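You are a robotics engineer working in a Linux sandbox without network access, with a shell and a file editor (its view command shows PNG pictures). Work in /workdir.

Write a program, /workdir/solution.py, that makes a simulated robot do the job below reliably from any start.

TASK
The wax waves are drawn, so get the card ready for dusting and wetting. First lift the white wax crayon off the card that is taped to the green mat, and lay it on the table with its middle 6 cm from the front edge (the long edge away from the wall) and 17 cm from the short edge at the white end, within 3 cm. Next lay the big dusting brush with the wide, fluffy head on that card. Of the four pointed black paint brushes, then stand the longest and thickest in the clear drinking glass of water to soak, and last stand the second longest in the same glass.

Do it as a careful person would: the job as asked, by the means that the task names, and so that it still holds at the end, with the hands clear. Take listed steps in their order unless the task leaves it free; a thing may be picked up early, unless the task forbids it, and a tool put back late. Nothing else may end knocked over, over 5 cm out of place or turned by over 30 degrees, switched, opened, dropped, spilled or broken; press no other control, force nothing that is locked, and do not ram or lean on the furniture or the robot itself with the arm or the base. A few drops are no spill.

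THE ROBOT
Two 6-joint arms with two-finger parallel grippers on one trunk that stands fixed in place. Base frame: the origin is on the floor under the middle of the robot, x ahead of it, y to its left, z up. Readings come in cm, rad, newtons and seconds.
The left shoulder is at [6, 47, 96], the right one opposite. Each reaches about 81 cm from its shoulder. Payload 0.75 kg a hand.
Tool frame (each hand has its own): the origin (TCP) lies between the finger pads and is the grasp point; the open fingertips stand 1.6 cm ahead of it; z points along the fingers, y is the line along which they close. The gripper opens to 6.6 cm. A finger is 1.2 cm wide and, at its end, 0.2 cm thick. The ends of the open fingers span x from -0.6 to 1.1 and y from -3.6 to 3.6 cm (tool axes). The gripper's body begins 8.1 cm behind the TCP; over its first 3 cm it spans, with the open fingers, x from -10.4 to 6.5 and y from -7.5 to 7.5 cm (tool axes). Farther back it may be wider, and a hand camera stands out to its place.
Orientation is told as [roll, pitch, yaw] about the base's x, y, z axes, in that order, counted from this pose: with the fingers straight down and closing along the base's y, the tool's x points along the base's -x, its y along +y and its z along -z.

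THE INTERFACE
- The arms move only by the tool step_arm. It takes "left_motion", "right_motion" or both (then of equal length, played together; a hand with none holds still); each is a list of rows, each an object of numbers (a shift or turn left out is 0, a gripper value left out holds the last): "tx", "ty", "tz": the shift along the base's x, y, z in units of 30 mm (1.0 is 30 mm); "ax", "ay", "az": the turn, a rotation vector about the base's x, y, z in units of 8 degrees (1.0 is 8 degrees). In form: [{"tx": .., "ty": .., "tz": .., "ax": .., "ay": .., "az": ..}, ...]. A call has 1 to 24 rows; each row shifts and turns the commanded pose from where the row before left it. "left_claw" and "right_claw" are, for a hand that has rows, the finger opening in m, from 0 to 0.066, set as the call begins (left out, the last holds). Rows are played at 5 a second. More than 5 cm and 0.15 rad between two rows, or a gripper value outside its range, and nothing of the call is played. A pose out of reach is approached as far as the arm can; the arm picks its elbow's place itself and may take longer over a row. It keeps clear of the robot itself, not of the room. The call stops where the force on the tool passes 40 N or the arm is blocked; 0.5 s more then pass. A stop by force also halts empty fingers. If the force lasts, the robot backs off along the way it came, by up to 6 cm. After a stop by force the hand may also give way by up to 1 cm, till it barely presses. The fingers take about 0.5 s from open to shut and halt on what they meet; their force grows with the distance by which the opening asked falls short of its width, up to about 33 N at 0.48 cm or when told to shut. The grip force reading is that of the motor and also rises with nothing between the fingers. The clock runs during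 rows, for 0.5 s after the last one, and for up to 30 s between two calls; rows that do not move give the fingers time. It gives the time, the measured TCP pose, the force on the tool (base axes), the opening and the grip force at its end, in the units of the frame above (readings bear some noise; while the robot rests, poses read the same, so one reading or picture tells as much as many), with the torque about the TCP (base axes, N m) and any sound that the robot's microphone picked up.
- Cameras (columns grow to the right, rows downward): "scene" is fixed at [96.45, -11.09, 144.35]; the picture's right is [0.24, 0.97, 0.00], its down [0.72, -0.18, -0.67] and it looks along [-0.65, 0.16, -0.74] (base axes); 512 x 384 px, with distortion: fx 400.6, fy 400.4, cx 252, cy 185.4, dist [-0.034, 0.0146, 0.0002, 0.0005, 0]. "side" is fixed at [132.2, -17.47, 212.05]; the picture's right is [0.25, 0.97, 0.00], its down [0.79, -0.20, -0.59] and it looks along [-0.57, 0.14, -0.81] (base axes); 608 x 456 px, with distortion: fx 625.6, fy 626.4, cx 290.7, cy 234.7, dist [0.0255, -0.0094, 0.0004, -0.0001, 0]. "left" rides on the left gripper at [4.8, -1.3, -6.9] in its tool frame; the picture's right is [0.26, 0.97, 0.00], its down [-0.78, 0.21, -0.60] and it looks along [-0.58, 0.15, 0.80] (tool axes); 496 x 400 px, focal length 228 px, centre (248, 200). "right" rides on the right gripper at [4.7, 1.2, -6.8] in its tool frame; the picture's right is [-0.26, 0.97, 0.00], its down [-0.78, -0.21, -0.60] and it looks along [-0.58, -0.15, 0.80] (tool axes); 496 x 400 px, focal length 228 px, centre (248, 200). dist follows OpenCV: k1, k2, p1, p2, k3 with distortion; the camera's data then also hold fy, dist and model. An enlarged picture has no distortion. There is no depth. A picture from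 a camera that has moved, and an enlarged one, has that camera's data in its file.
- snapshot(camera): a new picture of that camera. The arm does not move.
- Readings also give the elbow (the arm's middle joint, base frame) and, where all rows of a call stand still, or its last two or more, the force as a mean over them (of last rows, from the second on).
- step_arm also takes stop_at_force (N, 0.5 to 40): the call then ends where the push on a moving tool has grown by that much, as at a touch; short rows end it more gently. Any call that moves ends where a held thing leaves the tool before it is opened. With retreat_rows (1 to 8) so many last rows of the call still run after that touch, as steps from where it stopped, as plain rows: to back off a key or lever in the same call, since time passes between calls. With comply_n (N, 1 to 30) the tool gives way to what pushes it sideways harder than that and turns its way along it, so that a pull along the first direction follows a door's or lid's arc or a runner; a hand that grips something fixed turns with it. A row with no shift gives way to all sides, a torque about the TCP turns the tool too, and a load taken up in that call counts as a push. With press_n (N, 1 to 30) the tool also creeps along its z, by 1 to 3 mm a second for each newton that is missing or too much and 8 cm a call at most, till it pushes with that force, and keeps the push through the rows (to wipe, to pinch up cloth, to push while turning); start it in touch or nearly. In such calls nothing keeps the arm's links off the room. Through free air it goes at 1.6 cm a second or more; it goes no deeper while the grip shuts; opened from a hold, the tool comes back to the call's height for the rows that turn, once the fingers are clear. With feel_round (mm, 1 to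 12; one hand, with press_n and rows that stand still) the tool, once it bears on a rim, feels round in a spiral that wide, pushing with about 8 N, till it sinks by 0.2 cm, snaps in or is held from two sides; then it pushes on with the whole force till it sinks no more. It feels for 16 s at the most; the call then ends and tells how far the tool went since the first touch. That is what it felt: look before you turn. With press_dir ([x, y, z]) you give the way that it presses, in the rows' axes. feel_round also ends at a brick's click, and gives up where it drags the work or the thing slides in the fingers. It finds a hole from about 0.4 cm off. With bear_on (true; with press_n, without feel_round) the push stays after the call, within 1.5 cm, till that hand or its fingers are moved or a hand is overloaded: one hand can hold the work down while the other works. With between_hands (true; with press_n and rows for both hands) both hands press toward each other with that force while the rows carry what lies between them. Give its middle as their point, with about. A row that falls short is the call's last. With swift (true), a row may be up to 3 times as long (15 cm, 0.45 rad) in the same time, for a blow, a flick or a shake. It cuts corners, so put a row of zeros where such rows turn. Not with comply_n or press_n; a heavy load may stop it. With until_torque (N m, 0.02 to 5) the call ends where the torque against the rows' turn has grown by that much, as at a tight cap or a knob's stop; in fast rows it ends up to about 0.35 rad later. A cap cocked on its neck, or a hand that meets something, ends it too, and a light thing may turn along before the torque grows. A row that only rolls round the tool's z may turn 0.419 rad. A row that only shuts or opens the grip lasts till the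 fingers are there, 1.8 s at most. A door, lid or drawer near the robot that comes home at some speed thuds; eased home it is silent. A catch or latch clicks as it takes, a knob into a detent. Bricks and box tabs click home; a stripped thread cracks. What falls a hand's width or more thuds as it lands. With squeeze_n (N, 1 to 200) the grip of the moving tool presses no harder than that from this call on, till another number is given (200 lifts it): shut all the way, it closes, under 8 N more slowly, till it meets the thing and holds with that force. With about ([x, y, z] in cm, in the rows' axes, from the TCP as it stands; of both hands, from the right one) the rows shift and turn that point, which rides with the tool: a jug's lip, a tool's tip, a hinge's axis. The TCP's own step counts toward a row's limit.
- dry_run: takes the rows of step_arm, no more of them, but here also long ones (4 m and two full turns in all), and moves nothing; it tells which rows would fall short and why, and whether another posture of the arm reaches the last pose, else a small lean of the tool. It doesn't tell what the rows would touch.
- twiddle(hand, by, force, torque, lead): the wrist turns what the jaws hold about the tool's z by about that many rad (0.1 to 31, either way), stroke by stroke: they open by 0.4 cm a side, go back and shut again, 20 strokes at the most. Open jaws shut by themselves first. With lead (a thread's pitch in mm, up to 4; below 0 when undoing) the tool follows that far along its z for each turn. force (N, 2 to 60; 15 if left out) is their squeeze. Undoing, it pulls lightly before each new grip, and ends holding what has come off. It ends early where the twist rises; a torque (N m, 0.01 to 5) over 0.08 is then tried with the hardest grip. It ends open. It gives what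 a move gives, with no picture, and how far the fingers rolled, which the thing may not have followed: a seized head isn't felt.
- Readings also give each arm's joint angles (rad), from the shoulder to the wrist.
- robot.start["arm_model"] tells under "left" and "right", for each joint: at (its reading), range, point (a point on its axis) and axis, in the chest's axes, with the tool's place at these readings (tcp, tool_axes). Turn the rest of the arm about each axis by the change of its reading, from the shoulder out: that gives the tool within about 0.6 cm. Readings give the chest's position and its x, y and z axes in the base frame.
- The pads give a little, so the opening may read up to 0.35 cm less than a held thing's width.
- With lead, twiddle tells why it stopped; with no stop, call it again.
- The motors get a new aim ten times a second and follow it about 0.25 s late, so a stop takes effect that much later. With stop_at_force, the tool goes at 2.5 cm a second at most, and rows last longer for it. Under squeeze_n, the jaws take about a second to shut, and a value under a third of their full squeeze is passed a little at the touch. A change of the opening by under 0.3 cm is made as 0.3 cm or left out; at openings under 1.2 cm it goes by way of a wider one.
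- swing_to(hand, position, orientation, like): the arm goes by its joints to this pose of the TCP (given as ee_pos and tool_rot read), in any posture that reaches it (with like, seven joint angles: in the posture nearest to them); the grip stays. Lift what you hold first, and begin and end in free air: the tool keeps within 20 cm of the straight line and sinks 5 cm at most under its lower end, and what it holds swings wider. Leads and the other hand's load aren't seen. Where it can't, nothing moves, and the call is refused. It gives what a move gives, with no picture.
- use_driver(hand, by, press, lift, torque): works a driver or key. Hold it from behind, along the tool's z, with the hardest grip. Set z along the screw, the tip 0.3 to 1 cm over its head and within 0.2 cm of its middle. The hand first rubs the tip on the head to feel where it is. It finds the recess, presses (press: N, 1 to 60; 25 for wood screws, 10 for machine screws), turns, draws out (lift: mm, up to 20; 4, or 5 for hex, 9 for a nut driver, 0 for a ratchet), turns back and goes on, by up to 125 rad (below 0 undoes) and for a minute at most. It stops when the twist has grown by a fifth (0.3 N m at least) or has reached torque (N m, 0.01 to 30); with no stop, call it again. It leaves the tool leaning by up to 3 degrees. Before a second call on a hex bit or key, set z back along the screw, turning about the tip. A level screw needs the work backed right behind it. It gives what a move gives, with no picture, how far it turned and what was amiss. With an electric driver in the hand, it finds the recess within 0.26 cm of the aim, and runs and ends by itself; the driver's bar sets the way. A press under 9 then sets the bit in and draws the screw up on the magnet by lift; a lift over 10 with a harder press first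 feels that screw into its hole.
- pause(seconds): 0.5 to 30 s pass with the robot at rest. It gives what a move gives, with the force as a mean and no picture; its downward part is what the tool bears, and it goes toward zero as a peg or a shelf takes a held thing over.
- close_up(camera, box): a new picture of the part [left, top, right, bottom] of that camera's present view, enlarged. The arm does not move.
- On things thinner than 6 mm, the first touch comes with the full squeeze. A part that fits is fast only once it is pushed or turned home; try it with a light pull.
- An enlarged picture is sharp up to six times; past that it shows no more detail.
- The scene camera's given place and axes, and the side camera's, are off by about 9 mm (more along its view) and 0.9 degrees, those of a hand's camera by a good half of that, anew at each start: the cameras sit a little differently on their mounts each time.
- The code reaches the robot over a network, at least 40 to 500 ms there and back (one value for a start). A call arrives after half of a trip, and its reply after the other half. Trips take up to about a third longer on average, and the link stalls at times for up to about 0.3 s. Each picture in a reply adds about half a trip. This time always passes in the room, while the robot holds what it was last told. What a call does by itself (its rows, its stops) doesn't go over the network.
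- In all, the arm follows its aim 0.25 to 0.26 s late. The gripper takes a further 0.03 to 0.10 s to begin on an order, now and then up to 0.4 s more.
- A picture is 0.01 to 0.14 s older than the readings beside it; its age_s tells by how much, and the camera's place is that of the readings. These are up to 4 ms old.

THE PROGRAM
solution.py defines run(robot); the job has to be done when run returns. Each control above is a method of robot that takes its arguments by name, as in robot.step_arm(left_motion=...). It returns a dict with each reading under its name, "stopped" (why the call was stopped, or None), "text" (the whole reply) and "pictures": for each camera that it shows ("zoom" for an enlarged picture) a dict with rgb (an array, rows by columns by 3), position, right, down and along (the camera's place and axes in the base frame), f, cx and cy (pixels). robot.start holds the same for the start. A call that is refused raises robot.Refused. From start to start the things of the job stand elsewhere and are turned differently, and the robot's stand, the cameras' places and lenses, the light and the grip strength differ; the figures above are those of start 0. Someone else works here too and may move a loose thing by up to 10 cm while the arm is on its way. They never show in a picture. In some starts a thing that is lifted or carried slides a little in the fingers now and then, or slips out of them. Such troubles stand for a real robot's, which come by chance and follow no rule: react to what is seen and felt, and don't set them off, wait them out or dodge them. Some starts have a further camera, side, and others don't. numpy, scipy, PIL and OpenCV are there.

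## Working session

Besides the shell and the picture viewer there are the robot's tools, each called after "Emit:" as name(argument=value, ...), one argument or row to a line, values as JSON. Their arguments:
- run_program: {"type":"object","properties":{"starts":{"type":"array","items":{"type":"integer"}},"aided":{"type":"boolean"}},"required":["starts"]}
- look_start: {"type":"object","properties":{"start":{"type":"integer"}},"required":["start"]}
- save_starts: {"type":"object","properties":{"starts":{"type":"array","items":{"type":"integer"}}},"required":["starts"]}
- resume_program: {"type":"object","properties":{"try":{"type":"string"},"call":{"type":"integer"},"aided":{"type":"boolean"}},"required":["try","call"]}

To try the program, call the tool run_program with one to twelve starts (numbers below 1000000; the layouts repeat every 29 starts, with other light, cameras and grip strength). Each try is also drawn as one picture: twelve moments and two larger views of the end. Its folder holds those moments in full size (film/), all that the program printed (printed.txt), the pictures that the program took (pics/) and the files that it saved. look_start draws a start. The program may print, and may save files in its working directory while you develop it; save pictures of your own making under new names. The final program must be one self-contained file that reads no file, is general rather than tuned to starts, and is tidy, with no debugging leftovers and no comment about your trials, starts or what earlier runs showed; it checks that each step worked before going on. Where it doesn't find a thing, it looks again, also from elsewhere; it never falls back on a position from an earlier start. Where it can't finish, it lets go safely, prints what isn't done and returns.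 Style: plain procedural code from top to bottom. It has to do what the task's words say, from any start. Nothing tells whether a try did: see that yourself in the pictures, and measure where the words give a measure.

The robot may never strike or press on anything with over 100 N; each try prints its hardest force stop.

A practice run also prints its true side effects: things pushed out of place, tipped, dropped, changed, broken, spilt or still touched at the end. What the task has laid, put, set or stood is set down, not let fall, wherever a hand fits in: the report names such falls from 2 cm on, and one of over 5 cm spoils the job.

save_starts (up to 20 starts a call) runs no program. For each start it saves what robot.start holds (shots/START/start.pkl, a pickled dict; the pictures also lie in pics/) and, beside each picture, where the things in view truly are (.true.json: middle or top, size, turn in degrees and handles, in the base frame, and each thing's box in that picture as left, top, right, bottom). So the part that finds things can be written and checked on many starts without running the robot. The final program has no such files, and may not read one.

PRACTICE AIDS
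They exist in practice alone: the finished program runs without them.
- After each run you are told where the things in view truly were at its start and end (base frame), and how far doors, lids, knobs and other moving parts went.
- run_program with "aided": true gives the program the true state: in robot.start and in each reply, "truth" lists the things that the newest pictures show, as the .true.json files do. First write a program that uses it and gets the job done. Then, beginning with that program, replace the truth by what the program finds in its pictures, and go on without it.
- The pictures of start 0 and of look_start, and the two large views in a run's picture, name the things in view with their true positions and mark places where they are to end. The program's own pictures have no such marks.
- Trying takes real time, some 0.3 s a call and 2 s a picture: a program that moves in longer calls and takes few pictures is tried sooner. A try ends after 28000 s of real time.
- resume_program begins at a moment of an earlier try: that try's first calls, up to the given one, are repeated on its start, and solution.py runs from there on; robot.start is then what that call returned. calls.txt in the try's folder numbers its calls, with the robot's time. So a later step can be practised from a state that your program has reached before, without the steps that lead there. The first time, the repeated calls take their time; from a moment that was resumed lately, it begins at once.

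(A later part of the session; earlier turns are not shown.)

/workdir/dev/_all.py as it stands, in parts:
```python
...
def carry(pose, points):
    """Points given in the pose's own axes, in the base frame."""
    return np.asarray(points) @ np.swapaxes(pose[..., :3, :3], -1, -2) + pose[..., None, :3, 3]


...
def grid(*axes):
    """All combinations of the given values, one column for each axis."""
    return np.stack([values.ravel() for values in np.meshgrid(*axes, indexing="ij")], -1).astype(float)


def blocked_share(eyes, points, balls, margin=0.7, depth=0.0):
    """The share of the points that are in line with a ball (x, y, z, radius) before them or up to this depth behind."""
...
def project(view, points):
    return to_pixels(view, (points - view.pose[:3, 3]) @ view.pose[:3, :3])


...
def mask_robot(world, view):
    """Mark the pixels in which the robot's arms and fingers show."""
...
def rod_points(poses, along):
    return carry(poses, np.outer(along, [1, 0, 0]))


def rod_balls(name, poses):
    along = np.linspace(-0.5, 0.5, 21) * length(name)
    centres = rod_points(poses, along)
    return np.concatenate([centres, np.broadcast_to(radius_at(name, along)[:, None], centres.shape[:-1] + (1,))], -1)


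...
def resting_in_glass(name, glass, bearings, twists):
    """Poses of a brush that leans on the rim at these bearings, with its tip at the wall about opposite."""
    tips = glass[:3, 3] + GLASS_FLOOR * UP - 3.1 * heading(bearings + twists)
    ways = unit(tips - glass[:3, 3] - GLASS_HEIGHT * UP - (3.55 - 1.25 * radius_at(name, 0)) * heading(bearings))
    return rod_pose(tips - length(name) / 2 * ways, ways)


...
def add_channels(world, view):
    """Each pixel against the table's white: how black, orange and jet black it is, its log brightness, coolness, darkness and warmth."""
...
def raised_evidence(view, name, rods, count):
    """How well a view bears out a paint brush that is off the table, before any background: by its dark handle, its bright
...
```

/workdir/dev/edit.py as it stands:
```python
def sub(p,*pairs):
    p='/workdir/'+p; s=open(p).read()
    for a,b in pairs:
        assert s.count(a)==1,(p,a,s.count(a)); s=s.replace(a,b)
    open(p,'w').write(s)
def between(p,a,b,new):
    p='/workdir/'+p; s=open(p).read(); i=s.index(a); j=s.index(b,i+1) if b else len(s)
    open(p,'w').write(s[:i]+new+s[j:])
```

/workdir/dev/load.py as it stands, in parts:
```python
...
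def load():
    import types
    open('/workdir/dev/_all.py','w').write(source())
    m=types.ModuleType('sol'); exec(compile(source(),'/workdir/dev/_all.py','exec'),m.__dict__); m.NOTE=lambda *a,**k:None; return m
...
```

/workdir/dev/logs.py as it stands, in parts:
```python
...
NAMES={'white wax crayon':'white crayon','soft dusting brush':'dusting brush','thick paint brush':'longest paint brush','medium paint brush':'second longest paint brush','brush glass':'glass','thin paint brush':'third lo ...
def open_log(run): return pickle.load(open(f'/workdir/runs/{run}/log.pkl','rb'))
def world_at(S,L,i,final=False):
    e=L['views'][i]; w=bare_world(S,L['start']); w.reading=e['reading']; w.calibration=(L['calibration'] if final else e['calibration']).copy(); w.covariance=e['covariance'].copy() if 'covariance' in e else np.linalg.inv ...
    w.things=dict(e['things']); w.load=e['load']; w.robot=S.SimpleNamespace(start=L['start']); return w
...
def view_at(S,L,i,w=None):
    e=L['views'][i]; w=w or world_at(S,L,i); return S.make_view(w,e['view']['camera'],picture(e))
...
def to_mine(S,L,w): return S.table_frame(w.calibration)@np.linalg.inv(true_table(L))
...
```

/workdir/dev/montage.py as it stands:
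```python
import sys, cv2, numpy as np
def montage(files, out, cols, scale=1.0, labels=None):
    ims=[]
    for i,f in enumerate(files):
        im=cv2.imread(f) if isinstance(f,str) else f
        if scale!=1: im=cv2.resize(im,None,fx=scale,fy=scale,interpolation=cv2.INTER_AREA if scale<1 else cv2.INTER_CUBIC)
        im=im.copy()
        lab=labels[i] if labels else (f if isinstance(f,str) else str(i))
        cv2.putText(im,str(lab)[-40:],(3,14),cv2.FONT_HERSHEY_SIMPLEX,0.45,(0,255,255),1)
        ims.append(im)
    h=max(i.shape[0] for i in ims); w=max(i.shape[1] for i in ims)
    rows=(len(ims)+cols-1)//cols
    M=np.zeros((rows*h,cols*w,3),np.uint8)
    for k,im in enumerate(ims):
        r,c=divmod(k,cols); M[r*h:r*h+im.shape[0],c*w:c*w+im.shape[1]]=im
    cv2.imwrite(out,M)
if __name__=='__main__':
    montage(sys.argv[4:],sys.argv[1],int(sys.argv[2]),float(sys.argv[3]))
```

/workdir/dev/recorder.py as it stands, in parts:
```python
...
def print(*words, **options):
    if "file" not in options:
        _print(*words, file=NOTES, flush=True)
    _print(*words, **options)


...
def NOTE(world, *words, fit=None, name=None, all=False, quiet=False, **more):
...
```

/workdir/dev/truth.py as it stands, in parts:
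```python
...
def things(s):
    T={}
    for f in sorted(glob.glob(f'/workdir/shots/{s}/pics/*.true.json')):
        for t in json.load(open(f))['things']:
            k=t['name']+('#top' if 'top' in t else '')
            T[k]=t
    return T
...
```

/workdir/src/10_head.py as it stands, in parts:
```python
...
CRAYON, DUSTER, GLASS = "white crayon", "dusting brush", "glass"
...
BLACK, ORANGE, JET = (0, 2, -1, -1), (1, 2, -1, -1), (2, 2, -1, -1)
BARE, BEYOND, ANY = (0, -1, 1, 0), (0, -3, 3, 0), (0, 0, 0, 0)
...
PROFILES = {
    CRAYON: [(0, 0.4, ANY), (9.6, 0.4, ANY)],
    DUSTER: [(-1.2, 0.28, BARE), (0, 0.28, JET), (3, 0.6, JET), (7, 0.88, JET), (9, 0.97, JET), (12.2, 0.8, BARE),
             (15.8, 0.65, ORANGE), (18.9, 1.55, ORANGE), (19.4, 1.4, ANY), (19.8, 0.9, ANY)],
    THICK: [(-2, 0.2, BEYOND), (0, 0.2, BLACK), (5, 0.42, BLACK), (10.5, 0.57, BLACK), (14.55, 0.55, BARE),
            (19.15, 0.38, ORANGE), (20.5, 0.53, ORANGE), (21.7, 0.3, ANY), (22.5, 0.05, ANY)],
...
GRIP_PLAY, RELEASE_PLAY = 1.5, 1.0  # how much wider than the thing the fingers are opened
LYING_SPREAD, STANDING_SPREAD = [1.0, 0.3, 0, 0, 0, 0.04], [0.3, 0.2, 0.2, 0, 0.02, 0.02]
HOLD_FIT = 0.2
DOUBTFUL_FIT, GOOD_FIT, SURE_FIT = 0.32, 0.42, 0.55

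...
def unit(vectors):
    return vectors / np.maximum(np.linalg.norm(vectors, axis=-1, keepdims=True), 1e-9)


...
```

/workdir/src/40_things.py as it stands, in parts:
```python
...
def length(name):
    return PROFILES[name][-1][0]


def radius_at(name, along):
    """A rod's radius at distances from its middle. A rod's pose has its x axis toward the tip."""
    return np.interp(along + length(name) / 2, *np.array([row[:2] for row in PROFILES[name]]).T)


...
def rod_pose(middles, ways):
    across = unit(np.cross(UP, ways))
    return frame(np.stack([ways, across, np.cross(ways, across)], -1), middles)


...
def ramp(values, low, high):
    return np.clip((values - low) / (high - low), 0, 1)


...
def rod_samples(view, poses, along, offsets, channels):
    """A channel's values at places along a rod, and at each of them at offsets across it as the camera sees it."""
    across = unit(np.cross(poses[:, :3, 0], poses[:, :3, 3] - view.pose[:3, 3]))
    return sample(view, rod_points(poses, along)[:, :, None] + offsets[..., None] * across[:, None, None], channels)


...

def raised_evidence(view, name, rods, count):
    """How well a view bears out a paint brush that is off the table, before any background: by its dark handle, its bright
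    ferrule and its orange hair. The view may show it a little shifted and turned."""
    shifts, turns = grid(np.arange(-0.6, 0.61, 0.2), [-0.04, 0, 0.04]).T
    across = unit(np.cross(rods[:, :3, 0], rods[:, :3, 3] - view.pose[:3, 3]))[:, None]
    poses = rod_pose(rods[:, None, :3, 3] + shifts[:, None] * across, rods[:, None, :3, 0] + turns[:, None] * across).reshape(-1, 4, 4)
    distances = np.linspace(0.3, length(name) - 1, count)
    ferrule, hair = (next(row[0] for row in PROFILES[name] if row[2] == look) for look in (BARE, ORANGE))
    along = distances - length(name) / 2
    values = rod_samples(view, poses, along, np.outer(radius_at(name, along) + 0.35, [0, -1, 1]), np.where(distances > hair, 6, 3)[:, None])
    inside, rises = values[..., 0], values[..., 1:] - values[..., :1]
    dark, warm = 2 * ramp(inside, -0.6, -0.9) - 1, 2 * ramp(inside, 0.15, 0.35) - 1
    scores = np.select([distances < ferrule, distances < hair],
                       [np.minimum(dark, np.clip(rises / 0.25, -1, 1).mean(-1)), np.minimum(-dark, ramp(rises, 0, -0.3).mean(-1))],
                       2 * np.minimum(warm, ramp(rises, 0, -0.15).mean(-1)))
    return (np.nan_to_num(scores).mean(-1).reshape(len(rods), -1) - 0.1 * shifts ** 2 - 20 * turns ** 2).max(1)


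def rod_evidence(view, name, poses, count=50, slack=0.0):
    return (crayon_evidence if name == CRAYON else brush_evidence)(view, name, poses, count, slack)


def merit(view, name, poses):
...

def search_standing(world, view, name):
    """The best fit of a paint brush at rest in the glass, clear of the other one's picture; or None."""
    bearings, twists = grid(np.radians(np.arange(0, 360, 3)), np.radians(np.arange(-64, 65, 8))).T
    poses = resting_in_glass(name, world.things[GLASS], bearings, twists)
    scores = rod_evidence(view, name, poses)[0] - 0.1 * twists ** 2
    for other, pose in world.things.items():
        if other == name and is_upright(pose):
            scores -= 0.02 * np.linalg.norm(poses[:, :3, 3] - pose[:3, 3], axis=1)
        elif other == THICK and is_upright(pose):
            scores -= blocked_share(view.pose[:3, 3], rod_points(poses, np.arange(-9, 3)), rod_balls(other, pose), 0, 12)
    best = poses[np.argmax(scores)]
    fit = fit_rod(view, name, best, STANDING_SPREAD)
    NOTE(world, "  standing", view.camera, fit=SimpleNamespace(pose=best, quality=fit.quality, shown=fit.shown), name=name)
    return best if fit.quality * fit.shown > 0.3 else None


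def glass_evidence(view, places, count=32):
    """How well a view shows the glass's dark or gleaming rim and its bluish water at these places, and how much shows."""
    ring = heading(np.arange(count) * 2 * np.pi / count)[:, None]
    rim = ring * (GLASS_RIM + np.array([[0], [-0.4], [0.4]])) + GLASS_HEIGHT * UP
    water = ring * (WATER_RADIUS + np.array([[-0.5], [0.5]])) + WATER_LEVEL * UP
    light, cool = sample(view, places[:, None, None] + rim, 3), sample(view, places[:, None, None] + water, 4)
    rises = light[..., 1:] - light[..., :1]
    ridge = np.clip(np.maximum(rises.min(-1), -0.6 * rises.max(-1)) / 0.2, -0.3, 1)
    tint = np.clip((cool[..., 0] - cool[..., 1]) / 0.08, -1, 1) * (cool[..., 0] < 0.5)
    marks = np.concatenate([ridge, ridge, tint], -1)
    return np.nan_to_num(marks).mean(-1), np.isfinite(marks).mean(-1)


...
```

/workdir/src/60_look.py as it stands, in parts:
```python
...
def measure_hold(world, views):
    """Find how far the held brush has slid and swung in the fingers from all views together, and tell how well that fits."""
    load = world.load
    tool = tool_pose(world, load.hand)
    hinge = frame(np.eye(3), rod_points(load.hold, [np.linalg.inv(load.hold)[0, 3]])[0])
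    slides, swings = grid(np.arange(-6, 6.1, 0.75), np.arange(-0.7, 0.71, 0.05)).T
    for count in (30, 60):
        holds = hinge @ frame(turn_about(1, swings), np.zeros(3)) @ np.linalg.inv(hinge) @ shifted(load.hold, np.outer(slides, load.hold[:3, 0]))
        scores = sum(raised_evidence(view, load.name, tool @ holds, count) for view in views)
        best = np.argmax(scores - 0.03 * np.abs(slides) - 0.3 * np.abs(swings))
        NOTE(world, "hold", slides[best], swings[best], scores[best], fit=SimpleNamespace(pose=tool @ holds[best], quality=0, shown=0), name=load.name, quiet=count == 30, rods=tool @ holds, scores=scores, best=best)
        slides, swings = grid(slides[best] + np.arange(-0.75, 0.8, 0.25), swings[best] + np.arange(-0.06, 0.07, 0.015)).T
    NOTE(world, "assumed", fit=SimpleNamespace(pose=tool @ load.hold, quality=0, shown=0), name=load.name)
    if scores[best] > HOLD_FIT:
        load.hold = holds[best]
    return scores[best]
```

```bash
cd /workdir && cat dev/logs.py dev/t38.py dev/t39.py dev/t40.py dev/show.py dev/sum.py dev/n.sh dev/edit.py dev/load.py
```

```text
from load import *
import cv2, truth as TR
from montage import montage
np.set_printoptions(suppress=True,linewidth=200,precision=2)
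NAMES={'white wax crayon':'white crayon','soft dusting brush':'dusting brush','thick paint brush':'longest paint brush','medium paint brush':'second longest paint brush','brush glass':'glass','thin paint brush':'third longest paint brush'}
def open_log(run): return pickle.load(open(f'/workdir/runs/{run}/log.pkl','rb'))
def world_at(S,L,i,final=False):
    e=L['views'][i]; w=bare_world(S,L['start']); w.reading=e['reading']; w.calibration=(L['calibration'] if final else e['calibration']).copy(); w.covariance=e['covariance'].copy() if 'covariance' in e else np.linalg.inv(e['certainty'])
    w.things=dict(e['things']); w.load=e['load']; w.robot=S.SimpleNamespace(start=L['start']); return w
def picture(e):
    v=e['view']; G=v['given']
    return dict(rgb=cv2.imdecode(v['png'],1),right=G[:3,0],down=G[:3,1],along=G[:3,2],position=G[:3,3],f=v['focal'],cx=v['centre'][0],cy=v['centre'][1])
def view_at(S,L,i,w=None):
    e=L['views'][i]; w=w or world_at(S,L,i); return S.make_view(w,e['view']['camera'],picture(e))
def true_table(L):
    t=[t for t in L['start']['truth'] if t['name'] in ('small craft mat','watercolour card')][0]
    A=abs(t['yaw']+90)<5; a=np.radians(-90 if A else -45); c=(22,20,76) if A else (22.63,8.485,76)
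    T=np.eye(4); T[:2,:2]=[[np.cos(a),-np.sin(a)],[np.sin(a),np.cos(a)]]; T[:3,3]=c; return T
def true_pose(S,t):
    yaw=np.radians(t['yaw']); return S.frame(S.turn_about(2,yaw),np.array(t['centre'],float))
def to_mine(S,L,w): return S.table_frame(w.calibration)@np.linalg.inv(true_table(L))
def bgr(v,hidden=True):
    im=v.rgb[...,::-1].astype(np.uint8).copy()
    if hidden:
        c=cv2.findContours(v.hidden.astype(np.uint8),cv2.RETR_LIST,cv2.CHAIN_APPROX_NONE)[0]; cv2.drawContours(im,c,-1,(255,0,255),1)
    return im
def dots(S,im,v,pts,col=(0,0,255),r=1):
    for p in S.project(v,np.asarray(pts).reshape(-1,3)):
        if np.all(np.abs(p)<5000): cv2.circle(im,(int(p[0]),int(p[1])),r,col,-1)
"""cache the hold measurements"""
from logs import *
import glob,re,os
S=load(); out=[]
for d in sorted(glob.glob('runs/01[1-9]*')+glob.glob('runs/0[2-9]*')):
    if not os.path.exists(d+'/log.pkl'): continue
    L=open_log(d[5:]); 
    if not L['truth']: continue
    for i in [int(m)-1 for m in re.findall(r'v(\d+) \d+s\] assumed',open(d+'/notes.txt').read())]:
        e=L['views'][i]; n=e['load'].name; tn={v:k for k,v in NAMES.items()}[n]
        if tn not in e['truth']: continue
        w=world_at(S,L,i); M=to_mine(S,L,w); t=e['truth'][tn]
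        out.append(dict(lab=d[5:8]+d[14:]+'/%d'%i,L=dict(start={k:v for k,v in L['start'].items() if k!='pictures'}|{'pictures':{c:{k:(v if k!='rgb' else v[:1,:1]) for k,v in p.items()} for c,p in L['start']['pictures'].items()}},views=[L['views'][i-1],e]),centre=S.carry(M,[t['centre']])[0],yaw=np.radians(t['yaw'])+S.yaw_of(M)))
pickle.dump(out,open('/tmp/holds.pkl','wb')); print(len(out))
from logs import *
import time
S=load(); R=np.random.default_rng(1); t0=time.time(); E=[]; N=[]
def NOTE(w,*a,**k):
    if a[0]=='hold' and k['quiet']: tips=S.rod_points(k['rods'],[10])[:,0]; N.append(k['scores'][np.linalg.norm(tips-tips[k['best']],axis=1)>3.5].max())
S.NOTE=NOTE
for c in pickle.load(open('/tmp/holds.pkl','rb')):
    L=c['L']; w=world_at(S,L,1); vs=[]
    for i in (0,1):
        v=view_at(S,L,i,w); v.pose=L['views'][i]['view']['pose']; S.mask_robot(w,v); S.add_channels(w,v); vs.append(v)
    T=S.tool_pose(w,w.load.hand); h0=w.load.hold.copy(); line=c['lab']
    def err(h):
        P=T@h; a=(P[:3,3]-c['centre'])@P[:3,:3]; return np.r_[a[0],np.hypot(a[1],a[2]),np.degrees(np.angle(np.exp(1j*(S.yaw_of(P)-c['yaw']))))*np.hypot(*P[:2,0])]
    line+=' ass %s'%err(h0).round(1); q=S.measure_hold(w,vs); h1=w.load.hold; line+=' fit %s %.2f false %.2f |'%(err(h1).round(1),q,N[-1]); E.append(np.r_[err(h0),err(h1)])
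    for k in range(3):
        hinge=S.frame(np.eye(3),S.rod_points(h1,[np.linalg.inv(h1)[0,3]])[0]); sw,sl=[(0.45,0),(-0.45,0),(0,R.choice([-3,3]))][k]
        w.load.hold=hinge@S.frame(S.turn_about(1,sw),np.zeros(3))@np.linalg.inv(hinge)@S.shifted(h1,sl*h1[:3,0]); q=S.measure_hold(w,vs)
        line+=' %.1f'%np.linalg.norm(S.rod_points(w.load.hold,[10])-S.rod_points(h1,[10]))
    print(line,flush=True)
print(np.percentile(np.abs(E),[50,90],axis=0),time.time()-t0)
from logs import *
S=load(); ims=[];labs=[]
C={c['lab']:c for c in pickle.load(open('/tmp/holds.pkl','rb'))}
for lab in sys.argv[1:]:
    c=C[lab]; L=c['L']; w=world_at(S,L,1)
    for i in (0,1):
        v=view_at(S,L,i,w); v.pose=L['views'][i]['view']['pose']; S.mask_robot(w,v); S.add_channels(w,v); im=bgr(v)
        P=S.tool_pose(w,w.load.hand)@w.load.hold
        dots(S,im,v,S.rod_points(P,np.linspace(-.5,.5,5)*S.length(w.load.name)),r=2); ims.append(im); labs.append(lab+' '+v.camera+' %.2f %.2f'%tuple(np.ravel(S.rod_evidence(v,w.load.name,P[None]))))
montage(ims,'dev/m1.png',4,.75,labs)
"""show.py run i j ...: montage of logged views with the believed things drawn"""
from logs import *
S=load(); L=open_log(sys.argv[1]); ims=[]; labs=[]
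plain='-p' in sys.argv
for i in [int(a) for a in sys.argv[2:] if not a.startswith('-p')]:
    e=L['views'][i]; w=world_at(S,L,i); v=view_at(S,L,i,w); v.pose=e['view']['pose']; S.mask_robot(w,v); im=bgr(v,not plain)
    if not plain:
        T=dict(w.things)
        if w.load: T[w.load.name]=S.tool_pose(w,w.load.hand)@w.load.hold
        for n,P in T.items():
            pts=S.heading(np.linspace(0,6.28,16))*3.85+[0,0,9.1] if n=='glass' else np.outer(np.linspace(-.5,.5,5),[S.length(n),0,0])
            dots(S,im,v,S.carry(P,pts))
    ims.append(im); labs.append(f"{i} {v.camera}")
n=len(ims); montage(ims,'dev/m1.png',min(n,3) if n!=4 else 2,1.0 if n>2 else 1.4,labs)
"""sum.py run-prefix: one line for each try"""
import sys,glob,re
for d in sorted(sum([glob.glob('/workdir/runs/%s*'%a) for a in sys.argv[1:]],[])):
    t=open(d+'/notes.txt').read().split('\n')
    print(d.split('/')[-1],re.findall(r'(\d+s)\]',''.join(t))[-1],'|',' | '.join(l[:110].replace('Trying again, as ','') for l in t if l and l[0] not in '[ '))
#!/bin/bash
# n.sh run [from] [to]: notes without the lists
cut -c1-150 /workdir/runs/$1/notes.txt | sed 's/(rod axes)//; s/  */ /g; s/\[ /[/g' | grep -v "^ " | sed -n "${2:-1},${3:-400}p"
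def sub(p,*pairs):
    p='/workdir/'+p; s=open(p).read()
    for a,b in pairs:
        assert s.count(a)==1,(p,a,s.count(a)); s=s.replace(a,b)
    open(p,'w').write(s)
def between(p,a,b,new):
    p='/workdir/'+p; s=open(p).read(); i=s.index(a); j=s.index(b,i+1) if b else len(s)
    open(p,'w').write(s[:i]+new+s[j:])
import glob, sys, pickle, numpy as np
sys.path.insert(0,'/workdir/dev')
def source(): return ''.join(open(f).read() for f in sorted(glob.glob('/workdir/src/*.py')))
def load():
    import types
    open('/workdir/dev/_all.py','w').write(source())
    m=types.ModuleType('sol'); exec(compile(source(),'/workdir/dev/_all.py','exec'),m.__dict__); m.NOTE=lambda *a,**k:None; return m
def bare_world(S,start):
    w=S.SimpleNamespace(robot=None,reading=start,arms={h:S.describe_arm(start,h) for h in S.HANDS},calibration=np.zeros(45),covariance=np.diag(S.CALIBRATION_SPREAD**2),leads={h:np.zeros(6) for h in S.HANDS},aims={},whites={},handled=set(),set_down=set(),things={},load=None)
    return w
def undistort(p):
    import cv2
    K=np.array([[p['f'],0,p['cx']-.5],[0,p['fy'],p['cy']-.5],[0,0,1]]); K2=K.copy(); K2[1,1]=p['f']
    q=dict(p); q['rgb']=cv2.undistort(p['rgb'],K,np.array(p['dist']),None,K2); return q
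```

```bash
cd /workdir && cat > dev/t41.py <<'EOF'
"""cache the standing checks"""
from logs import *
import glob,re,os
S=load(); out=[]
for d in sorted(glob.glob('runs/01[2-9]*')+glob.glob('runs/0[2-9]*')):
    if not os.path.exists(d+'/log.pkl'): continue
    L=open_log(d[5:]); 
    if not L['truth']: continue
    for i in sorted({int(m)-1 for m in re.findall(r'v(\d+) \d+s\] +standing',open(d+'/notes.txt').read())}):
        e=L['views'][i]; w=world_at(S,L,i); M=to_mine(S,L,w)
        tr={}
        for tn in ('thick paint brush','medium paint brush','brush glass'):
            if tn in e['truth']: t=e['truth'][tn]; tr[NAMES[tn]]=(S.carry(M,[t['centre']])[0],t.get('yaw'),t.get('tilt'))
        out.append(dict(lab=d[5:8]+d[14:]+'/%d'%i,L=dict(start={k:v for k,v in L['start'].items() if k!='pictures'}|{'pictures':{c:{k:(v if k!='rgb' else v[:1,:1]) for k,v in p.items()} for c,p in L['start']['pictures'].items()}},views=[e]),truth=tr))
        print(out[-1]['lab'],{k[:6]:v[0].round(1) for k,v in tr.items()})
pickle.dump(out,open('/tmp/stands.pkl','wb')); print(len(out))
EOF
export OPENBLAS_NUM_THREADS=1; python dev/t41.py
```

```text
0120/49 {'longes': array([28.2, 10.9, 86. ]), 'second': array([40.4,  4.4, 76.2]), 'glass': array([31.8, 10.3, 80.4])}
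0120/52 {'longes': array([28.2, 10.9, 86. ]), 'second': array([40.4,  4.4, 76.2]), 'glass': array([31.8, 10.3, 80.4])}
0120/55 {'longes': array([28.1, 10.9, 86. ]), 'second': array([40.3,  4.4, 76.2]), 'glass': array([31.7, 10.3, 80.4])}
0120/58 {'longes': array([28.1, 10.9, 86.1]), 'second': array([40.3,  4.4, 76.3]), 'glass': array([31.7, 10.3, 80.5])}
0120/71 {'longes': array([28.1, 11. , 86.1]), 'second': array([34.5,  8.9, 85.1]), 'glass': array([31.6, 10.3, 80.5])}
0121/60 {'longes': array([45.5, 12.5, 86. ]), 'second': array([44.7,  3. , 76.2]), 'glass': array([42.3, 10.7, 80.4])}
0121/67 {'longes': array([45.4, 12.5, 86. ]), 'second': array([49.7, -1.2, 76.2]), 'glass': array([42.2, 10.7, 80.4])}
0121/74 {'longes': array([45.4, 12.5, 86. ]), 'second': array([49.7, -1.2, 76.2]), 'glass': array([42.2, 10.7, 80.4])}
0121/86 {'longes': array([45.4, 12.5, 86. ]), 'second': array([39.2, 10.1, 84.9]), 'glass': array([42.2, 10.7, 80.4])}
0123/43 {'longes': array([39.8, 18.1, 86. ]), 'second': array([40.3,  6.1, 76.2]), 'glass': array([37.6, 15.1, 80.4])}
0123/54 {'longes': array([39.8, 18.1, 86. ]), 'second': array([38.4, 18. , 84.9]), 'glass': array([37.6, 15.1, 80.4])}
0124/42 {'longes': array([36.2, 18.6, 86. ]), 'second': array([33.9,  0.7, 76.2]), 'glass': array([33.7, 15.9, 80.4])}
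0124/53 {'longes': array([36.2, 18.6, 86.1]), 'second': array([36.5, 17.1, 85. ]), 'glass': array([33.7, 15.9, 80.5])}
0157/57 {'longes': array([44.4, 15.3, 86. ]), 'second': array([29.5, 10.3, 76.2]), 'glass': array([40.9, 14.3, 80.4])}
0157/81 {'longes': array([44.4, 15.3, 86. ]), 'second': array([38.1, 12.7, 85.1]), 'glass': array([40.9, 14.3, 80.4])}
01610/56 {'longes': array([39.9, 19. , 85.9]), 'second': array([40. ,  3.8, 76.1]), 'glass': array([38.4, 15.7, 80.3])}
01610/75 {'longes': array([40.1, 18.8, 85.9]), 'second': array([36.4, 13.3, 84.9]), 'glass': array([38.3, 15.7, 80.3])}
0166/62 {'longes': array([40.1, 14.9, 86.1]), 'second': array([36.7,  0.4, 76.3]), 'glass': array([38.4, 11.8, 80.5])}
0166/81 {'longes': array([40.3, 14.9, 86.1]), 'second': array([37.8,  8.7, 85.2]), 'glass': array([38.4, 11.8, 80.5])}
0168/56 {'longes': array([43.6, 16.1, 86. ]), 'second': array([31.2, 12. , 76.2]), 'glass': array([39.9, 15.5, 80.4])}
0168/75 {'longes': array([43.5, 16. , 86. ]), 'second': array([43. , 14.7, 85.1]), 'glass': array([39.9, 15.5, 80.4])}
0169/56 {'longes': array([29.3, 18.3, 86. ]), 'second': array([35.2,  2.8, 76.2]), 'glass': array([26.8, 15.6, 80.4])}
0169/75 {'longes': array([29.4, 18.2, 86. ]), 'second': array([24.7, 13.3, 85. ]), 'glass': array([26.8, 15.6, 80.4])}
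01711/56 {'longes': array([45.3, 16.1, 86. ]), 'second': array([35.1,  2.7, 76.2]), 'glass': array([41.6, 15.6, 80.4])}
01711/75 {'longes': array([45.2, 16.1, 86. ]), 'second': array([38.4, 14.5, 85.2]), 'glass': array([41.5, 15.6, 80.4])}
01712/58 {'longes': array([34.5, 15.4, 85.9]), 'second': array([41.3,  1.1, 76.2]), 'glass': array([32.4, 12.4, 80.4])}
01712/77 {'longes': array([34.5, 15.4, 85.8]), 'second': array([30.2, 10.3, 84.9]), 'glass': array([32.4, 12.4, 80.3])}
01713/61 {'longes': array([39.5, 17.9, 85.9]), 'second': array([36.2,  0.7, 76.1]), 'glass': array([38. , 14.5, 80.3])}
01713/80 {'longes': array([39.5, 17.9, 85.9]), 'second': array([40.6, 16.1, 84.9]), 'glass': array([38. , 14.5, 80.3])}
01714/62 {'longes': array([40.9,  8.6, 86. ]), 'second': array([36. , -0.1, 76.2]), 'glass': array([37.7, 10.3, 80.4])}
01714/81 {'longes': array([40.9,  8.4, 86. ]), 'second': array([35.3, 12.1, 84.9]), 'glass': array([37.7, 10.2, 80.4])}
01815/64 {'longes': array([32.5, 14.4, 86.1]), 'second': array([45.5,  4.4, 76.3]), 'glass': array([36. , 15.6, 80.5])}
01815/83 {'longes': array([32.6, 14.4, 86.1]), 'second': array([32.9, 15.6, 85.2]), 'glass': array([36. , 15.7, 80.5])}
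01815/86 {'longes': array([32.6, 14.4, 86.1]), 'second': array([32.9, 15.6, 85.2]), 'glass': array([36. , 15.7, 80.5])}
01815/89 {'longes': array([32.6, 14.4, 86.1]), 'second': array([32.9, 15.6, 85.2]), 'glass': array([36. , 15.7, 80.5])}
01815/92 {'longes': array([32.6, 14.4, 86.1]), 'second': array([32.9, 15.6, 85.2]), 'glass': array([36. , 15.7, 80.5])}
01815/95 {'longes': array([32.6, 14.4, 86.1]), 'second': array([32.9, 15.6, 85.2]), 'glass': array([36. , 15.7, 80.5])}
01816/64 {'longes': array([34.5, 14. , 86. ]), 'second': array([41.2,  3. , 76.2]), 'glass': array([34. , 10.4, 80.4])}
01816/83 {'longes': array([34.6, 14. , 86. ]), 'second': array([36.5,  8.6, 85. ]), 'glass': array([34.1, 10.4, 80.4])}
01817/56 {'longes': array([41.4, 16. , 86. ]), 'second': array([33.8,  3.4, 76.2]), 'glass': array([38.3, 13.9, 80.4])}
01817/75 {'longes': array([41.4, 16. , 86. ]), 'second': array([37.1, 11.1, 85. ]), 'glass': array([38.3, 13.9, 80.4])}
01818/73 {'longes': array([46.4, 16.6, 86. ]), 'second': array([46.5,  5.7, 76.2]), 'glass': array([43.6, 14.3, 80.4])}
01818/92 {'longes': array([46.4, 16.6, 86.1]), 'second': array([41.7, 12. , 85. ]), 'glass': array([43.6, 14.3, 80.5])}
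01919/64 {'longes': array([42.8, 17.4, 85.8]), 'second': array([43.5,  1.6, 76. ]), 'glass': array([40. , 15.1, 80.2])}
01919/88 {'longes': array([43.5, 15.7, 85.8]), 'second': array([48.7, 20.7, 80.9]), 'glass': array([39.9, 15.1, 80.2])}
01920/72 {'longes': array([37.4, 15.7, 86.2]), 'second': array([35.7, -0.2, 76.4]), 'glass': array([35.8, 12.4, 80.6])}
01920/91 {'longes': array([37.4, 15.8, 86.2]), 'second': array([39.1, 13.6, 85.7]), 'glass': array([35.8, 12.4, 80.6])}
01921/62 {'longes': array([41. , 21.3, 86.1]), 'second': array([39.2,  2.7, 76.3]), 'glass': array([38. , 19.2, 80.5])}
01921/81 {'longes': array([41. , 21.3, 86.1]), 'second': array([35.6, 17.1, 85.2]), 'glass': array([38. , 19.2, 80.5])}
01923/56 {'longes': array([31.8, 11.2, 86.1]), 'second': array([42.6,  2.6, 76.3]), 'glass': array([35. , 13. , 80.5])}
01923/75 {'longes': array([31.8, 11.2, 86.1]), 'second': array([38. , 13.3, 85. ]), 'glass': array([35. , 13. , 80.5])}
51
```

```bash
cd /workdir && cat > dev/t42.py <<'EOF'
from logs import *
import time
S=load(); t0=time.time()
for c in pickle.load(open('/tmp/stands.pkl','rb')):
    L=c['L']; w=world_at(S,L,0); v=view_at(S,L,0,w); v.pose=L['views'][0]['view']['pose']; S.mask_robot(w,v); S.add_channels(w,v)
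    bearings, twists = S.grid(np.radians(np.arange(0, 360, 4)), np.radians(np.arange(-64, 65, 16))).T
    line='%-9s'%c['lab']; thick=None
    for n in (S.THICK,S.MEDIUM):
        P=S.resting_in_glass(n,w.things['glass'],bearings,twists)
        sc=S.raised_evidence(v,n,P,40)-0.05*twists**2
        d=np.linalg.norm(P[:,:3,3]-c['truth'][n][0],axis=1)
        if n==S.MEDIUM:
            sc0=sc.copy()
            sc=sc-S.blocked_share(v.pose[:3,3],S.rod_points(P,np.arange(-9,3)),S.rod_balls(S.THICK,thick),-0.1,12)
        b=np.argmax(sc); 
        if n==S.THICK: thick=P[b]
        line+=' | %s best %.2f d %.1f near %.2f far %.2f'%(n[:3],sc[b],d[b],sc[d<1].max() if (d<1).any() else np.nan,sc[d>2].max())
    print(line,'raw %.2f'%(sc0[d<1].max() if (d<1).any() else sc0.max()),flush=True)
print(time.time()-t0)
EOF
export OPENBLAS_NUM_THREADS=1; python dev/t42.py
```

```text
0120/49   | lon best 0.34 d 0.4 near 0.34 far -0.45 | sec best 0.38 d 15.8 near nan far 0.38 raw 0.42
0120/52   | lon best 0.16 d 0.1 near 0.16 far -0.49 | sec best 0.10 d 15.6 near nan far 0.10 raw 0.21
0120/55   | lon best 0.32 d 0.3 near 0.32 far -0.36 | sec best 0.30 d 16.3 near nan far 0.30 raw 0.38
0120/58   | lon best 0.29 d 0.1 near 0.29 far -0.33 | sec best 0.22 d 15.9 near nan far 0.22 raw 0.32
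0120/71   | lon best 0.46 d 0.1 near 0.46 far 0.06 | sec best 0.53 d 6.1 near 0.39 far 0.53 raw 0.39
0121/60   | lon best 0.62 d 0.3 near 0.62 far -0.46 | sec best 0.63 d 12.8 near nan far 0.63 raw 0.67
0121/67   | lon best 0.62 d 0.3 near 0.62 far -0.48 | sec best 0.56 d 17.0 near nan far 0.56 raw 0.62
0121/74   | lon best 0.60 d 0.3 near 0.60 far -0.48 | sec best 0.52 d 17.1 near nan far 0.52 raw 0.60
0121/86   | lon best 0.47 d 0.4 near 0.47 far 0.24 | sec best 0.56 d 0.4 near 0.56 far 0.48 raw 0.59
0123/43   | lon best 0.71 d 0.3 near 0.71 far -0.39 | sec best 0.72 d 14.2 near nan far 0.72 raw 0.75
0123/54   | lon best 0.61 d 0.2 near 0.61 far 0.16 | sec best 0.74 d 1.6 near 0.56 far 0.57 raw 0.64
0124/42   | lon best 0.66 d 0.3 near 0.66 far -0.37 | sec best 0.57 d 19.0 near nan far 0.57 raw 0.70
0124/53   | lon best 0.57 d 0.4 near 0.57 far -0.44 | sec best 0.67 d 0.9 near 0.67 far 0.50 raw 0.67
0157/57   | lon best 0.66 d 0.2 near 0.66 far -0.36 | sec best 0.72 d 17.4 near nan far 0.72 raw 0.74
0157/81   | lon best 0.70 d 0.1 near 0.70 far 0.23 | sec best 0.66 d 6.1 near 0.56 far 0.66 raw 0.56
01610/56  | lon best 0.52 d 0.5 near 0.52 far -0.34 | sec best 0.71 d 17.0 near nan far 0.71 raw 0.75
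01610/75  | lon best 0.57 d 0.7 near 0.57 far 0.43 | sec best 0.60 d 6.6 near 0.57 far 0.60 raw 0.57
0166/62   | lon best 0.59 d 0.3 near 0.59 far -0.47 | sec best 0.62 d 16.9 near nan far 0.62 raw 0.67
0166/81   | lon best 0.55 d 0.2 near 0.55 far 0.28 | sec best 0.57 d 5.9 near 0.48 far 0.57 raw 0.48
0168/56   | lon best 0.76 d 0.3 near 0.76 far -0.25 | sec best 0.59 d 14.8 near nan far 0.59 raw 0.66
0168/75   | lon best 0.77 d 0.3 near 0.77 far -0.31 | sec best 0.65 d 0.4 near 0.65 far 0.51 raw 0.70
0169/56   | lon best 0.44 d 0.1 near 0.44 far -0.25 | sec best 0.41 d 17.9 near nan far 0.41 raw 0.55
0169/75   | lon best 0.53 d 0.6 near 0.53 far 0.22 | sec best 0.55 d 6.1 near 0.53 far 0.55 raw 0.53
01711/56  | lon best 0.66 d 0.3 near 0.66 far -0.29 | sec best 0.68 d 17.9 near nan far 0.68 raw 0.80
01711/75  | lon best 0.54 d 0.3 near 0.54 far 0.27 | sec best 0.62 d 0.1 near 0.62 far 0.59 raw 0.62
01712/58  | lon best 0.60 d 0.2 near 0.60 far -0.21 | sec best 0.61 d 18.1 near nan far 0.61 raw 0.66
01712/77  | lon best 0.47 d 0.3 near 0.47 far 0.30 | sec best 0.58 d 0.3 near 0.58 far 0.45 raw 0.58
01713/61  | lon best 0.54 d 0.8 near 0.54 far -0.46 | sec best 0.56 d 18.8 near nan far 0.56 raw 0.59
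01713/80  | lon best 0.43 d 0.8 near 0.43 far 0.27 | sec best 0.52 d 0.2 near 0.52 far 0.39 raw 0.56
01714/62  | lon best 0.61 d 0.2 near 0.61 far -0.38 | sec best 0.72 d 12.9 near nan far 0.72 raw 0.73
01714/81  | lon best 0.47 d 0.2 near 0.47 far 0.37 | sec best 0.58 d 0.6 near 0.58 far 0.48 raw 0.58
01815/64  | lon best 0.62 d 0.6 near 0.62 far -0.43 | sec best 0.74 d 18.0 near nan far 0.74 raw 0.74
01815/83  | lon best 0.51 d 0.4 near 0.51 far 0.04 | sec best 0.65 d 1.6 near 0.24 far 0.50 raw 0.68
01815/86  | lon best 0.43 d 0.1 near 0.43 far -0.14 | sec best 0.50 d 1.7 near 0.48 far 0.22 raw 0.65
01815/89  | lon best 0.01 d 0.1 near 0.01 far -0.34 | sec best -0.01 d 0.3 near -0.01 far -0.42 raw -0.01
01815/92  | lon best 0.48 d 1.0 near 0.42 far 0.30 | sec best 0.61 d 1.3 near 0.20 far 0.42 raw 0.45
01815/95  | lon best 0.55 d 0.6 near 0.55 far 0.46 | sec best 0.44 d 1.7 near 0.39 far 0.31 raw 0.52
01816/64  | lon best 0.62 d 0.3 near 0.62 far -0.54 | sec best 0.58 d 15.0 near nan far 0.58 raw 0.62
01816/83  | lon best 0.44 d 0.4 near 0.44 far 0.21 | sec best 0.52 d 5.3 near 0.49 far 0.52 raw 0.49
01817/56  | lon best 0.74 d 0.3 near 0.74 far -0.38 | sec best 0.69 d 16.7 near nan far 0.69 raw 0.73
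01817/75  | lon best 0.55 d 0.2 near 0.55 far 0.25 | sec best 0.51 d 0.2 near 0.51 far 0.48 raw 0.51
01818/73  | lon best 0.67 d 0.1 near 0.67 far -0.48 | sec best 0.72 d 13.3 near nan far 0.72 raw 0.78
01818/92  | lon best 0.49 d 0.0 near 0.49 far 0.21 | sec best 0.59 d 0.4 near 0.59 far 0.50 raw 0.59
01919/64  | lon best 0.55 d 0.3 near 0.55 far -0.55 | sec best 0.62 d 17.5 near nan far 0.62 raw 0.66
01919/88  | lon best 0.57 d 0.3 near 0.57 far -0.46 | sec best 0.64 d 8.9 near nan far 0.64 raw 0.69
01920/72  | lon best 0.43 d 0.9 near 0.43 far -0.55 | sec best 0.58 d 17.9 near nan far 0.58 raw 0.58
01920/91  | lon best 0.45 d 0.8 near 0.45 far 0.32 | sec best 0.54 d 0.8 near 0.54 far 0.46 raw 0.54
01921/62  | lon best 0.61 d 0.3 near 0.61 far -0.19 | sec best 0.65 d 19.8 near nan far 0.65 raw 0.69
01921/81  | lon best 0.55 d 0.2 near 0.55 far 0.26 | sec best 0.50 d 0.5 near 0.50 far 0.41 raw 0.51
01923/56  | lon best 0.64 d 0.6 near 0.64 far -0.22 | sec best 0.80 d 16.0 near nan far 0.80 raw 0.80
01923/75  | lon best 0.58 d 0.1 near 0.58 far 0.17 | sec best 0.61 d 6.1 near 0.52 far 0.61 raw 0.52
25.347806930541992
```

```bash
cd /workdir && python - <<'EOF'
import sys; sys.path.insert(0,'dev')
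from edit import *
between('src/40_things.py','def raised_evidence','def rod_evidence','''def raised_evidence(view, name, rods, count):
    """How well a view bears out a paint brush that is off the table, before any background: by its dark handle, its bright
    ferrule and its orange hair. The view may show it a little shifted and turned; the poses as it shows them are given too."""
    shifts, turns = grid(np.arange(-0.6, 0.61, 0.2), [-0.04, 0, 0.04]).T
    across = unit(np.cross(rods[:, :3, 0], rods[:, :3, 3] - view.pose[:3, 3]))[:, None]
    poses = rod_pose(rods[:, None, :3, 3] + shifts[:, None] * across, rods[:, None, :3, 0] + turns[:, None] * across)
    distances = np.linspace(0.3, length(name) - 1, count)
    ferrule, hair = (next(row[0] for row in PROFILES[name] if row[2] == look) for look in (BARE, ORANGE))
    along = distances - length(name) / 2
    values = rod_samples(view, poses.reshape(-1, 4, 4), along, np.outer(radius_at(name, along) + 0.35, [0, -1, 1]),
                         np.where(distances > hair, 6, 3)[:, None])
    inside, rises = values[..., 0], values[..., 1:] - values[..., :1]
    rises = np.where(np.isnan(rises), rises[..., ::-1] / 2, rises)
    dark, warm = 2 * ramp(inside, -0.6, -0.9) - 1, 2 * ramp(inside, 0.15, 0.35) - 1
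    scores = np.select([distances < ferrule, distances < hair],
                       [np.minimum(dark, np.clip(rises / 0.25, -1, 1).mean(-1)), np.minimum(-dark, ramp(rises, 0, -0.3).mean(-1))],
                       2 * np.minimum(warm, ramp(rises, 0, -0.15).mean(-1)))
    scores = np.nan_to_num(scores).mean(-1).reshape(len(rods), -1) - 0.1 * shifts ** 2 - 20 * turns ** 2
    return scores.max(1), poses[np.arange(len(rods)), scores.argmax(1)]


''')
between('src/40_things.py','def search_standing','def glass_evidence','''def strike_out(view, name, pose):
    """Hide a rod's picture, so that it can't be taken for another one."""
    along = np.linspace(-0.5, 0.5, 24) * length(name)
    edge = np.outer(radius_at(name, along) + 0.15, unit(np.cross(pose[:3, 0], pose[:3, 3] - view.pose[:3, 3])))
    outline = project(view, np.r_[rod_points(pose, along) + edge, (rod_points(pose, along) - edge)[::-1]])
    view.channels[cv2.fillPoly(np.zeros(view.hidden.shape, np.uint8), [outline.astype(np.int32)], 1) > 0] = np.nan


def search_standing(world, view, name):
    """The pose in which a paint brush shows at rest in the glass, or None."""
    bearings, twists = grid(np.radians(np.arange(0, 360, 4)), np.radians(np.arange(-64, 65, 16))).T
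    rods = resting_in_glass(name, world.things[GLASS], bearings, twists)
    scores, shown = raised_evidence(view, name, rods, 40)
    best = np.argmax(scores - 0.05 * twists ** 2)
    NOTE(world, "  standing", view.camera, fit=SimpleNamespace(pose=rods[best], quality=scores[best], shown=1), name=name)
    if scores[best] < RAISED_FIT:
        return None
    strike_out(view, name, shown[best])
    return rods[best]


''')
sub('src/60_look.py',('scores = sum(raised_evidence(view, load.name, tool @ holds, count) for view in views)','scores = sum(raised_evidence(view, load.name, tool @ holds, count)[0] for view in views)'),('HOLD_FIT','RAISED_FIT'))
sub('src/10_head.py',('LYING_SPREAD, STANDING_SPREAD = [1.0, 0.3, 0, 0, 0, 0.04], [0.3, 0.2, 0.2, 0, 0.02, 0.02]\nHOLD_FIT = 0.2\n','LYING_SPREAD = [1.0, 0.3, 0, 0, 0, 0.04]\nRAISED_FIT = 0.2\n'))
EOF
cat > dev/t42.py <<'EOF'
from logs import *
import time
S=load(); t0=time.time(); N=[]
S.NOTE=lambda w,*a,**k: N.append(k['fit'])
for c in pickle.load(open('/tmp/stands.pkl','rb')):
    L=c['L']; w=world_at(S,L,0); v=view_at(S,L,0,w); v.pose=L['views'][0]['view']['pose']; S.mask_robot(w,v); S.add_channels(w,v)
    line='%-9s'%c['lab']
    for n in (S.THICK,S.MEDIUM):
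        S.search_standing(w,v,n); f=N[-1]
        line+=' | %s %s %5.2f d %.1f'%(n[:3],'in ' if c['truth'][n][0][2]>84 else 'OUT',f.quality,np.linalg.norm(f.pose[:3,3]-c['truth'][n][0]))
    print(line,flush=True)
print(time.time()-t0)
EOF
export OPENBLAS_NUM_THREADS=1; python dev/t42.py
```

```text
0120/49   | lon in   0.35 d 0.4 | sec OUT -0.00 d 15.9
0120/52   | lon in   0.16 d 0.1 | sec OUT  0.21 d 15.7
0120/55   | lon in   0.33 d 0.3 | sec OUT -0.00 d 16.0
0120/58   | lon in   0.29 d 0.1 | sec OUT -0.00 d 15.7
0120/71   | lon in   0.47 d 0.1 | sec in   0.65 d 0.4
0121/60   | lon in   0.63 d 0.3 | sec OUT -0.00 d 12.5
0121/67   | lon in   0.63 d 0.3 | sec OUT -0.00 d 16.6
0121/74   | lon in   0.60 d 0.3 | sec OUT -0.00 d 16.6
0121/86   | lon in   0.47 d 0.4 | sec in   0.55 d 0.2
0123/43   | lon in   0.71 d 0.3 | sec OUT -0.00 d 14.4
0123/54   | lon in   0.61 d 0.2 | sec in   0.67 d 0.2
0124/42   | lon in   0.66 d 0.3 | sec OUT -0.00 d 19.3
0124/53   | lon in   0.57 d 0.4 | sec in   0.65 d 0.9
0157/57   | lon in   0.69 d 0.2 | sec OUT -0.00 d 17.4
0157/81   | lon in   0.70 d 0.1 | sec in   0.72 d 0.3
01610/56  | lon in   0.53 d 0.5 | sec OUT  0.00 d 17.0
01610/75  | lon in   0.57 d 0.7 | sec in   0.56 d 0.7
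0166/62   | lon in   0.59 d 0.3 | sec OUT -0.00 d 16.7
0166/81   | lon in   0.55 d 0.2 | sec in   0.48 d 0.4
0168/56   | lon in   0.76 d 0.3 | sec OUT -0.00 d 14.8
0168/75   | lon in   0.77 d 0.3 | sec in   0.60 d 0.5
0169/56   | lon in   0.44 d 0.1 | sec OUT -0.00 d 18.3
0169/75   | lon in   0.54 d 0.6 | sec in   0.51 d 0.2
01711/56  | lon in   0.66 d 0.3 | sec OUT -0.00 d 18.2
01711/75  | lon in   0.54 d 0.3 | sec in   0.58 d 0.1
01712/58  | lon in   0.60 d 0.2 | sec OUT -0.00 d 17.9
01712/77  | lon in   0.47 d 0.3 | sec in   0.44 d 0.3
01713/61  | lon in   0.58 d 0.8 | sec OUT -0.00 d 18.8
01713/80  | lon in   0.43 d 0.8 | sec in   0.58 d 1.4
01714/62  | lon in   0.61 d 0.2 | sec OUT -0.00 d 13.2
01714/81  | lon in   0.48 d 0.2 | sec in   0.53 d 0.2
01815/64  | lon in   0.62 d 0.6 | sec OUT -0.00 d 18.3
01815/83  | lon in   0.51 d 0.4 | sec in   0.58 d 0.4
01815/86  | lon in   0.43 d 0.1 | sec in   0.72 d 0.1
01815/89  | lon in   0.01 d 0.1 | sec in   0.00 d 0.3
01815/92  | lon in   0.50 d 1.0 | sec in   0.39 d 0.1
01815/95  | lon in   0.56 d 0.6 | sec in   0.62 d 1.3
01816/64  | lon in   0.62 d 0.3 | sec OUT -0.00 d 15.3
01816/83  | lon in   0.45 d 0.4 | sec in   0.48 d 0.3
01817/56  | lon in   0.74 d 0.3 | sec OUT -0.00 d 16.5
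01817/75  | lon in   0.55 d 0.2 | sec in   0.50 d 0.2
01818/73  | lon in   0.67 d 0.1 | sec OUT -0.00 d 13.7
01818/92  | lon in   0.50 d 0.0 | sec in   0.53 d 0.1
01919/64  | lon in   0.55 d 0.3 | sec OUT -0.00 d 17.7
01919/88  | lon in   0.57 d 0.3 | sec OUT  0.23 d 8.3
01920/72  | lon in   0.47 d 0.6 | sec OUT -0.00 d 17.9
01920/91  | lon in   0.48 d 0.8 | sec in   0.57 d 0.6
01921/62  | lon in   0.61 d 0.3 | sec OUT -0.00 d 20.1
01921/81  | lon in   0.55 d 0.2 | sec in   0.41 d 0.9
01923/56  | lon in   0.65 d 0.6 | sec OUT -0.00 d 16.0
01923/75  | lon in   0.58 d 0.1 | sec in   0.66 d 0.5
24.554297924041748
```

```bash
cd /workdir && export OPENBLAS_NUM_THREADS=1; python dev/show.py 018_start15 83 89 92 95
```

```text
(no output)
```

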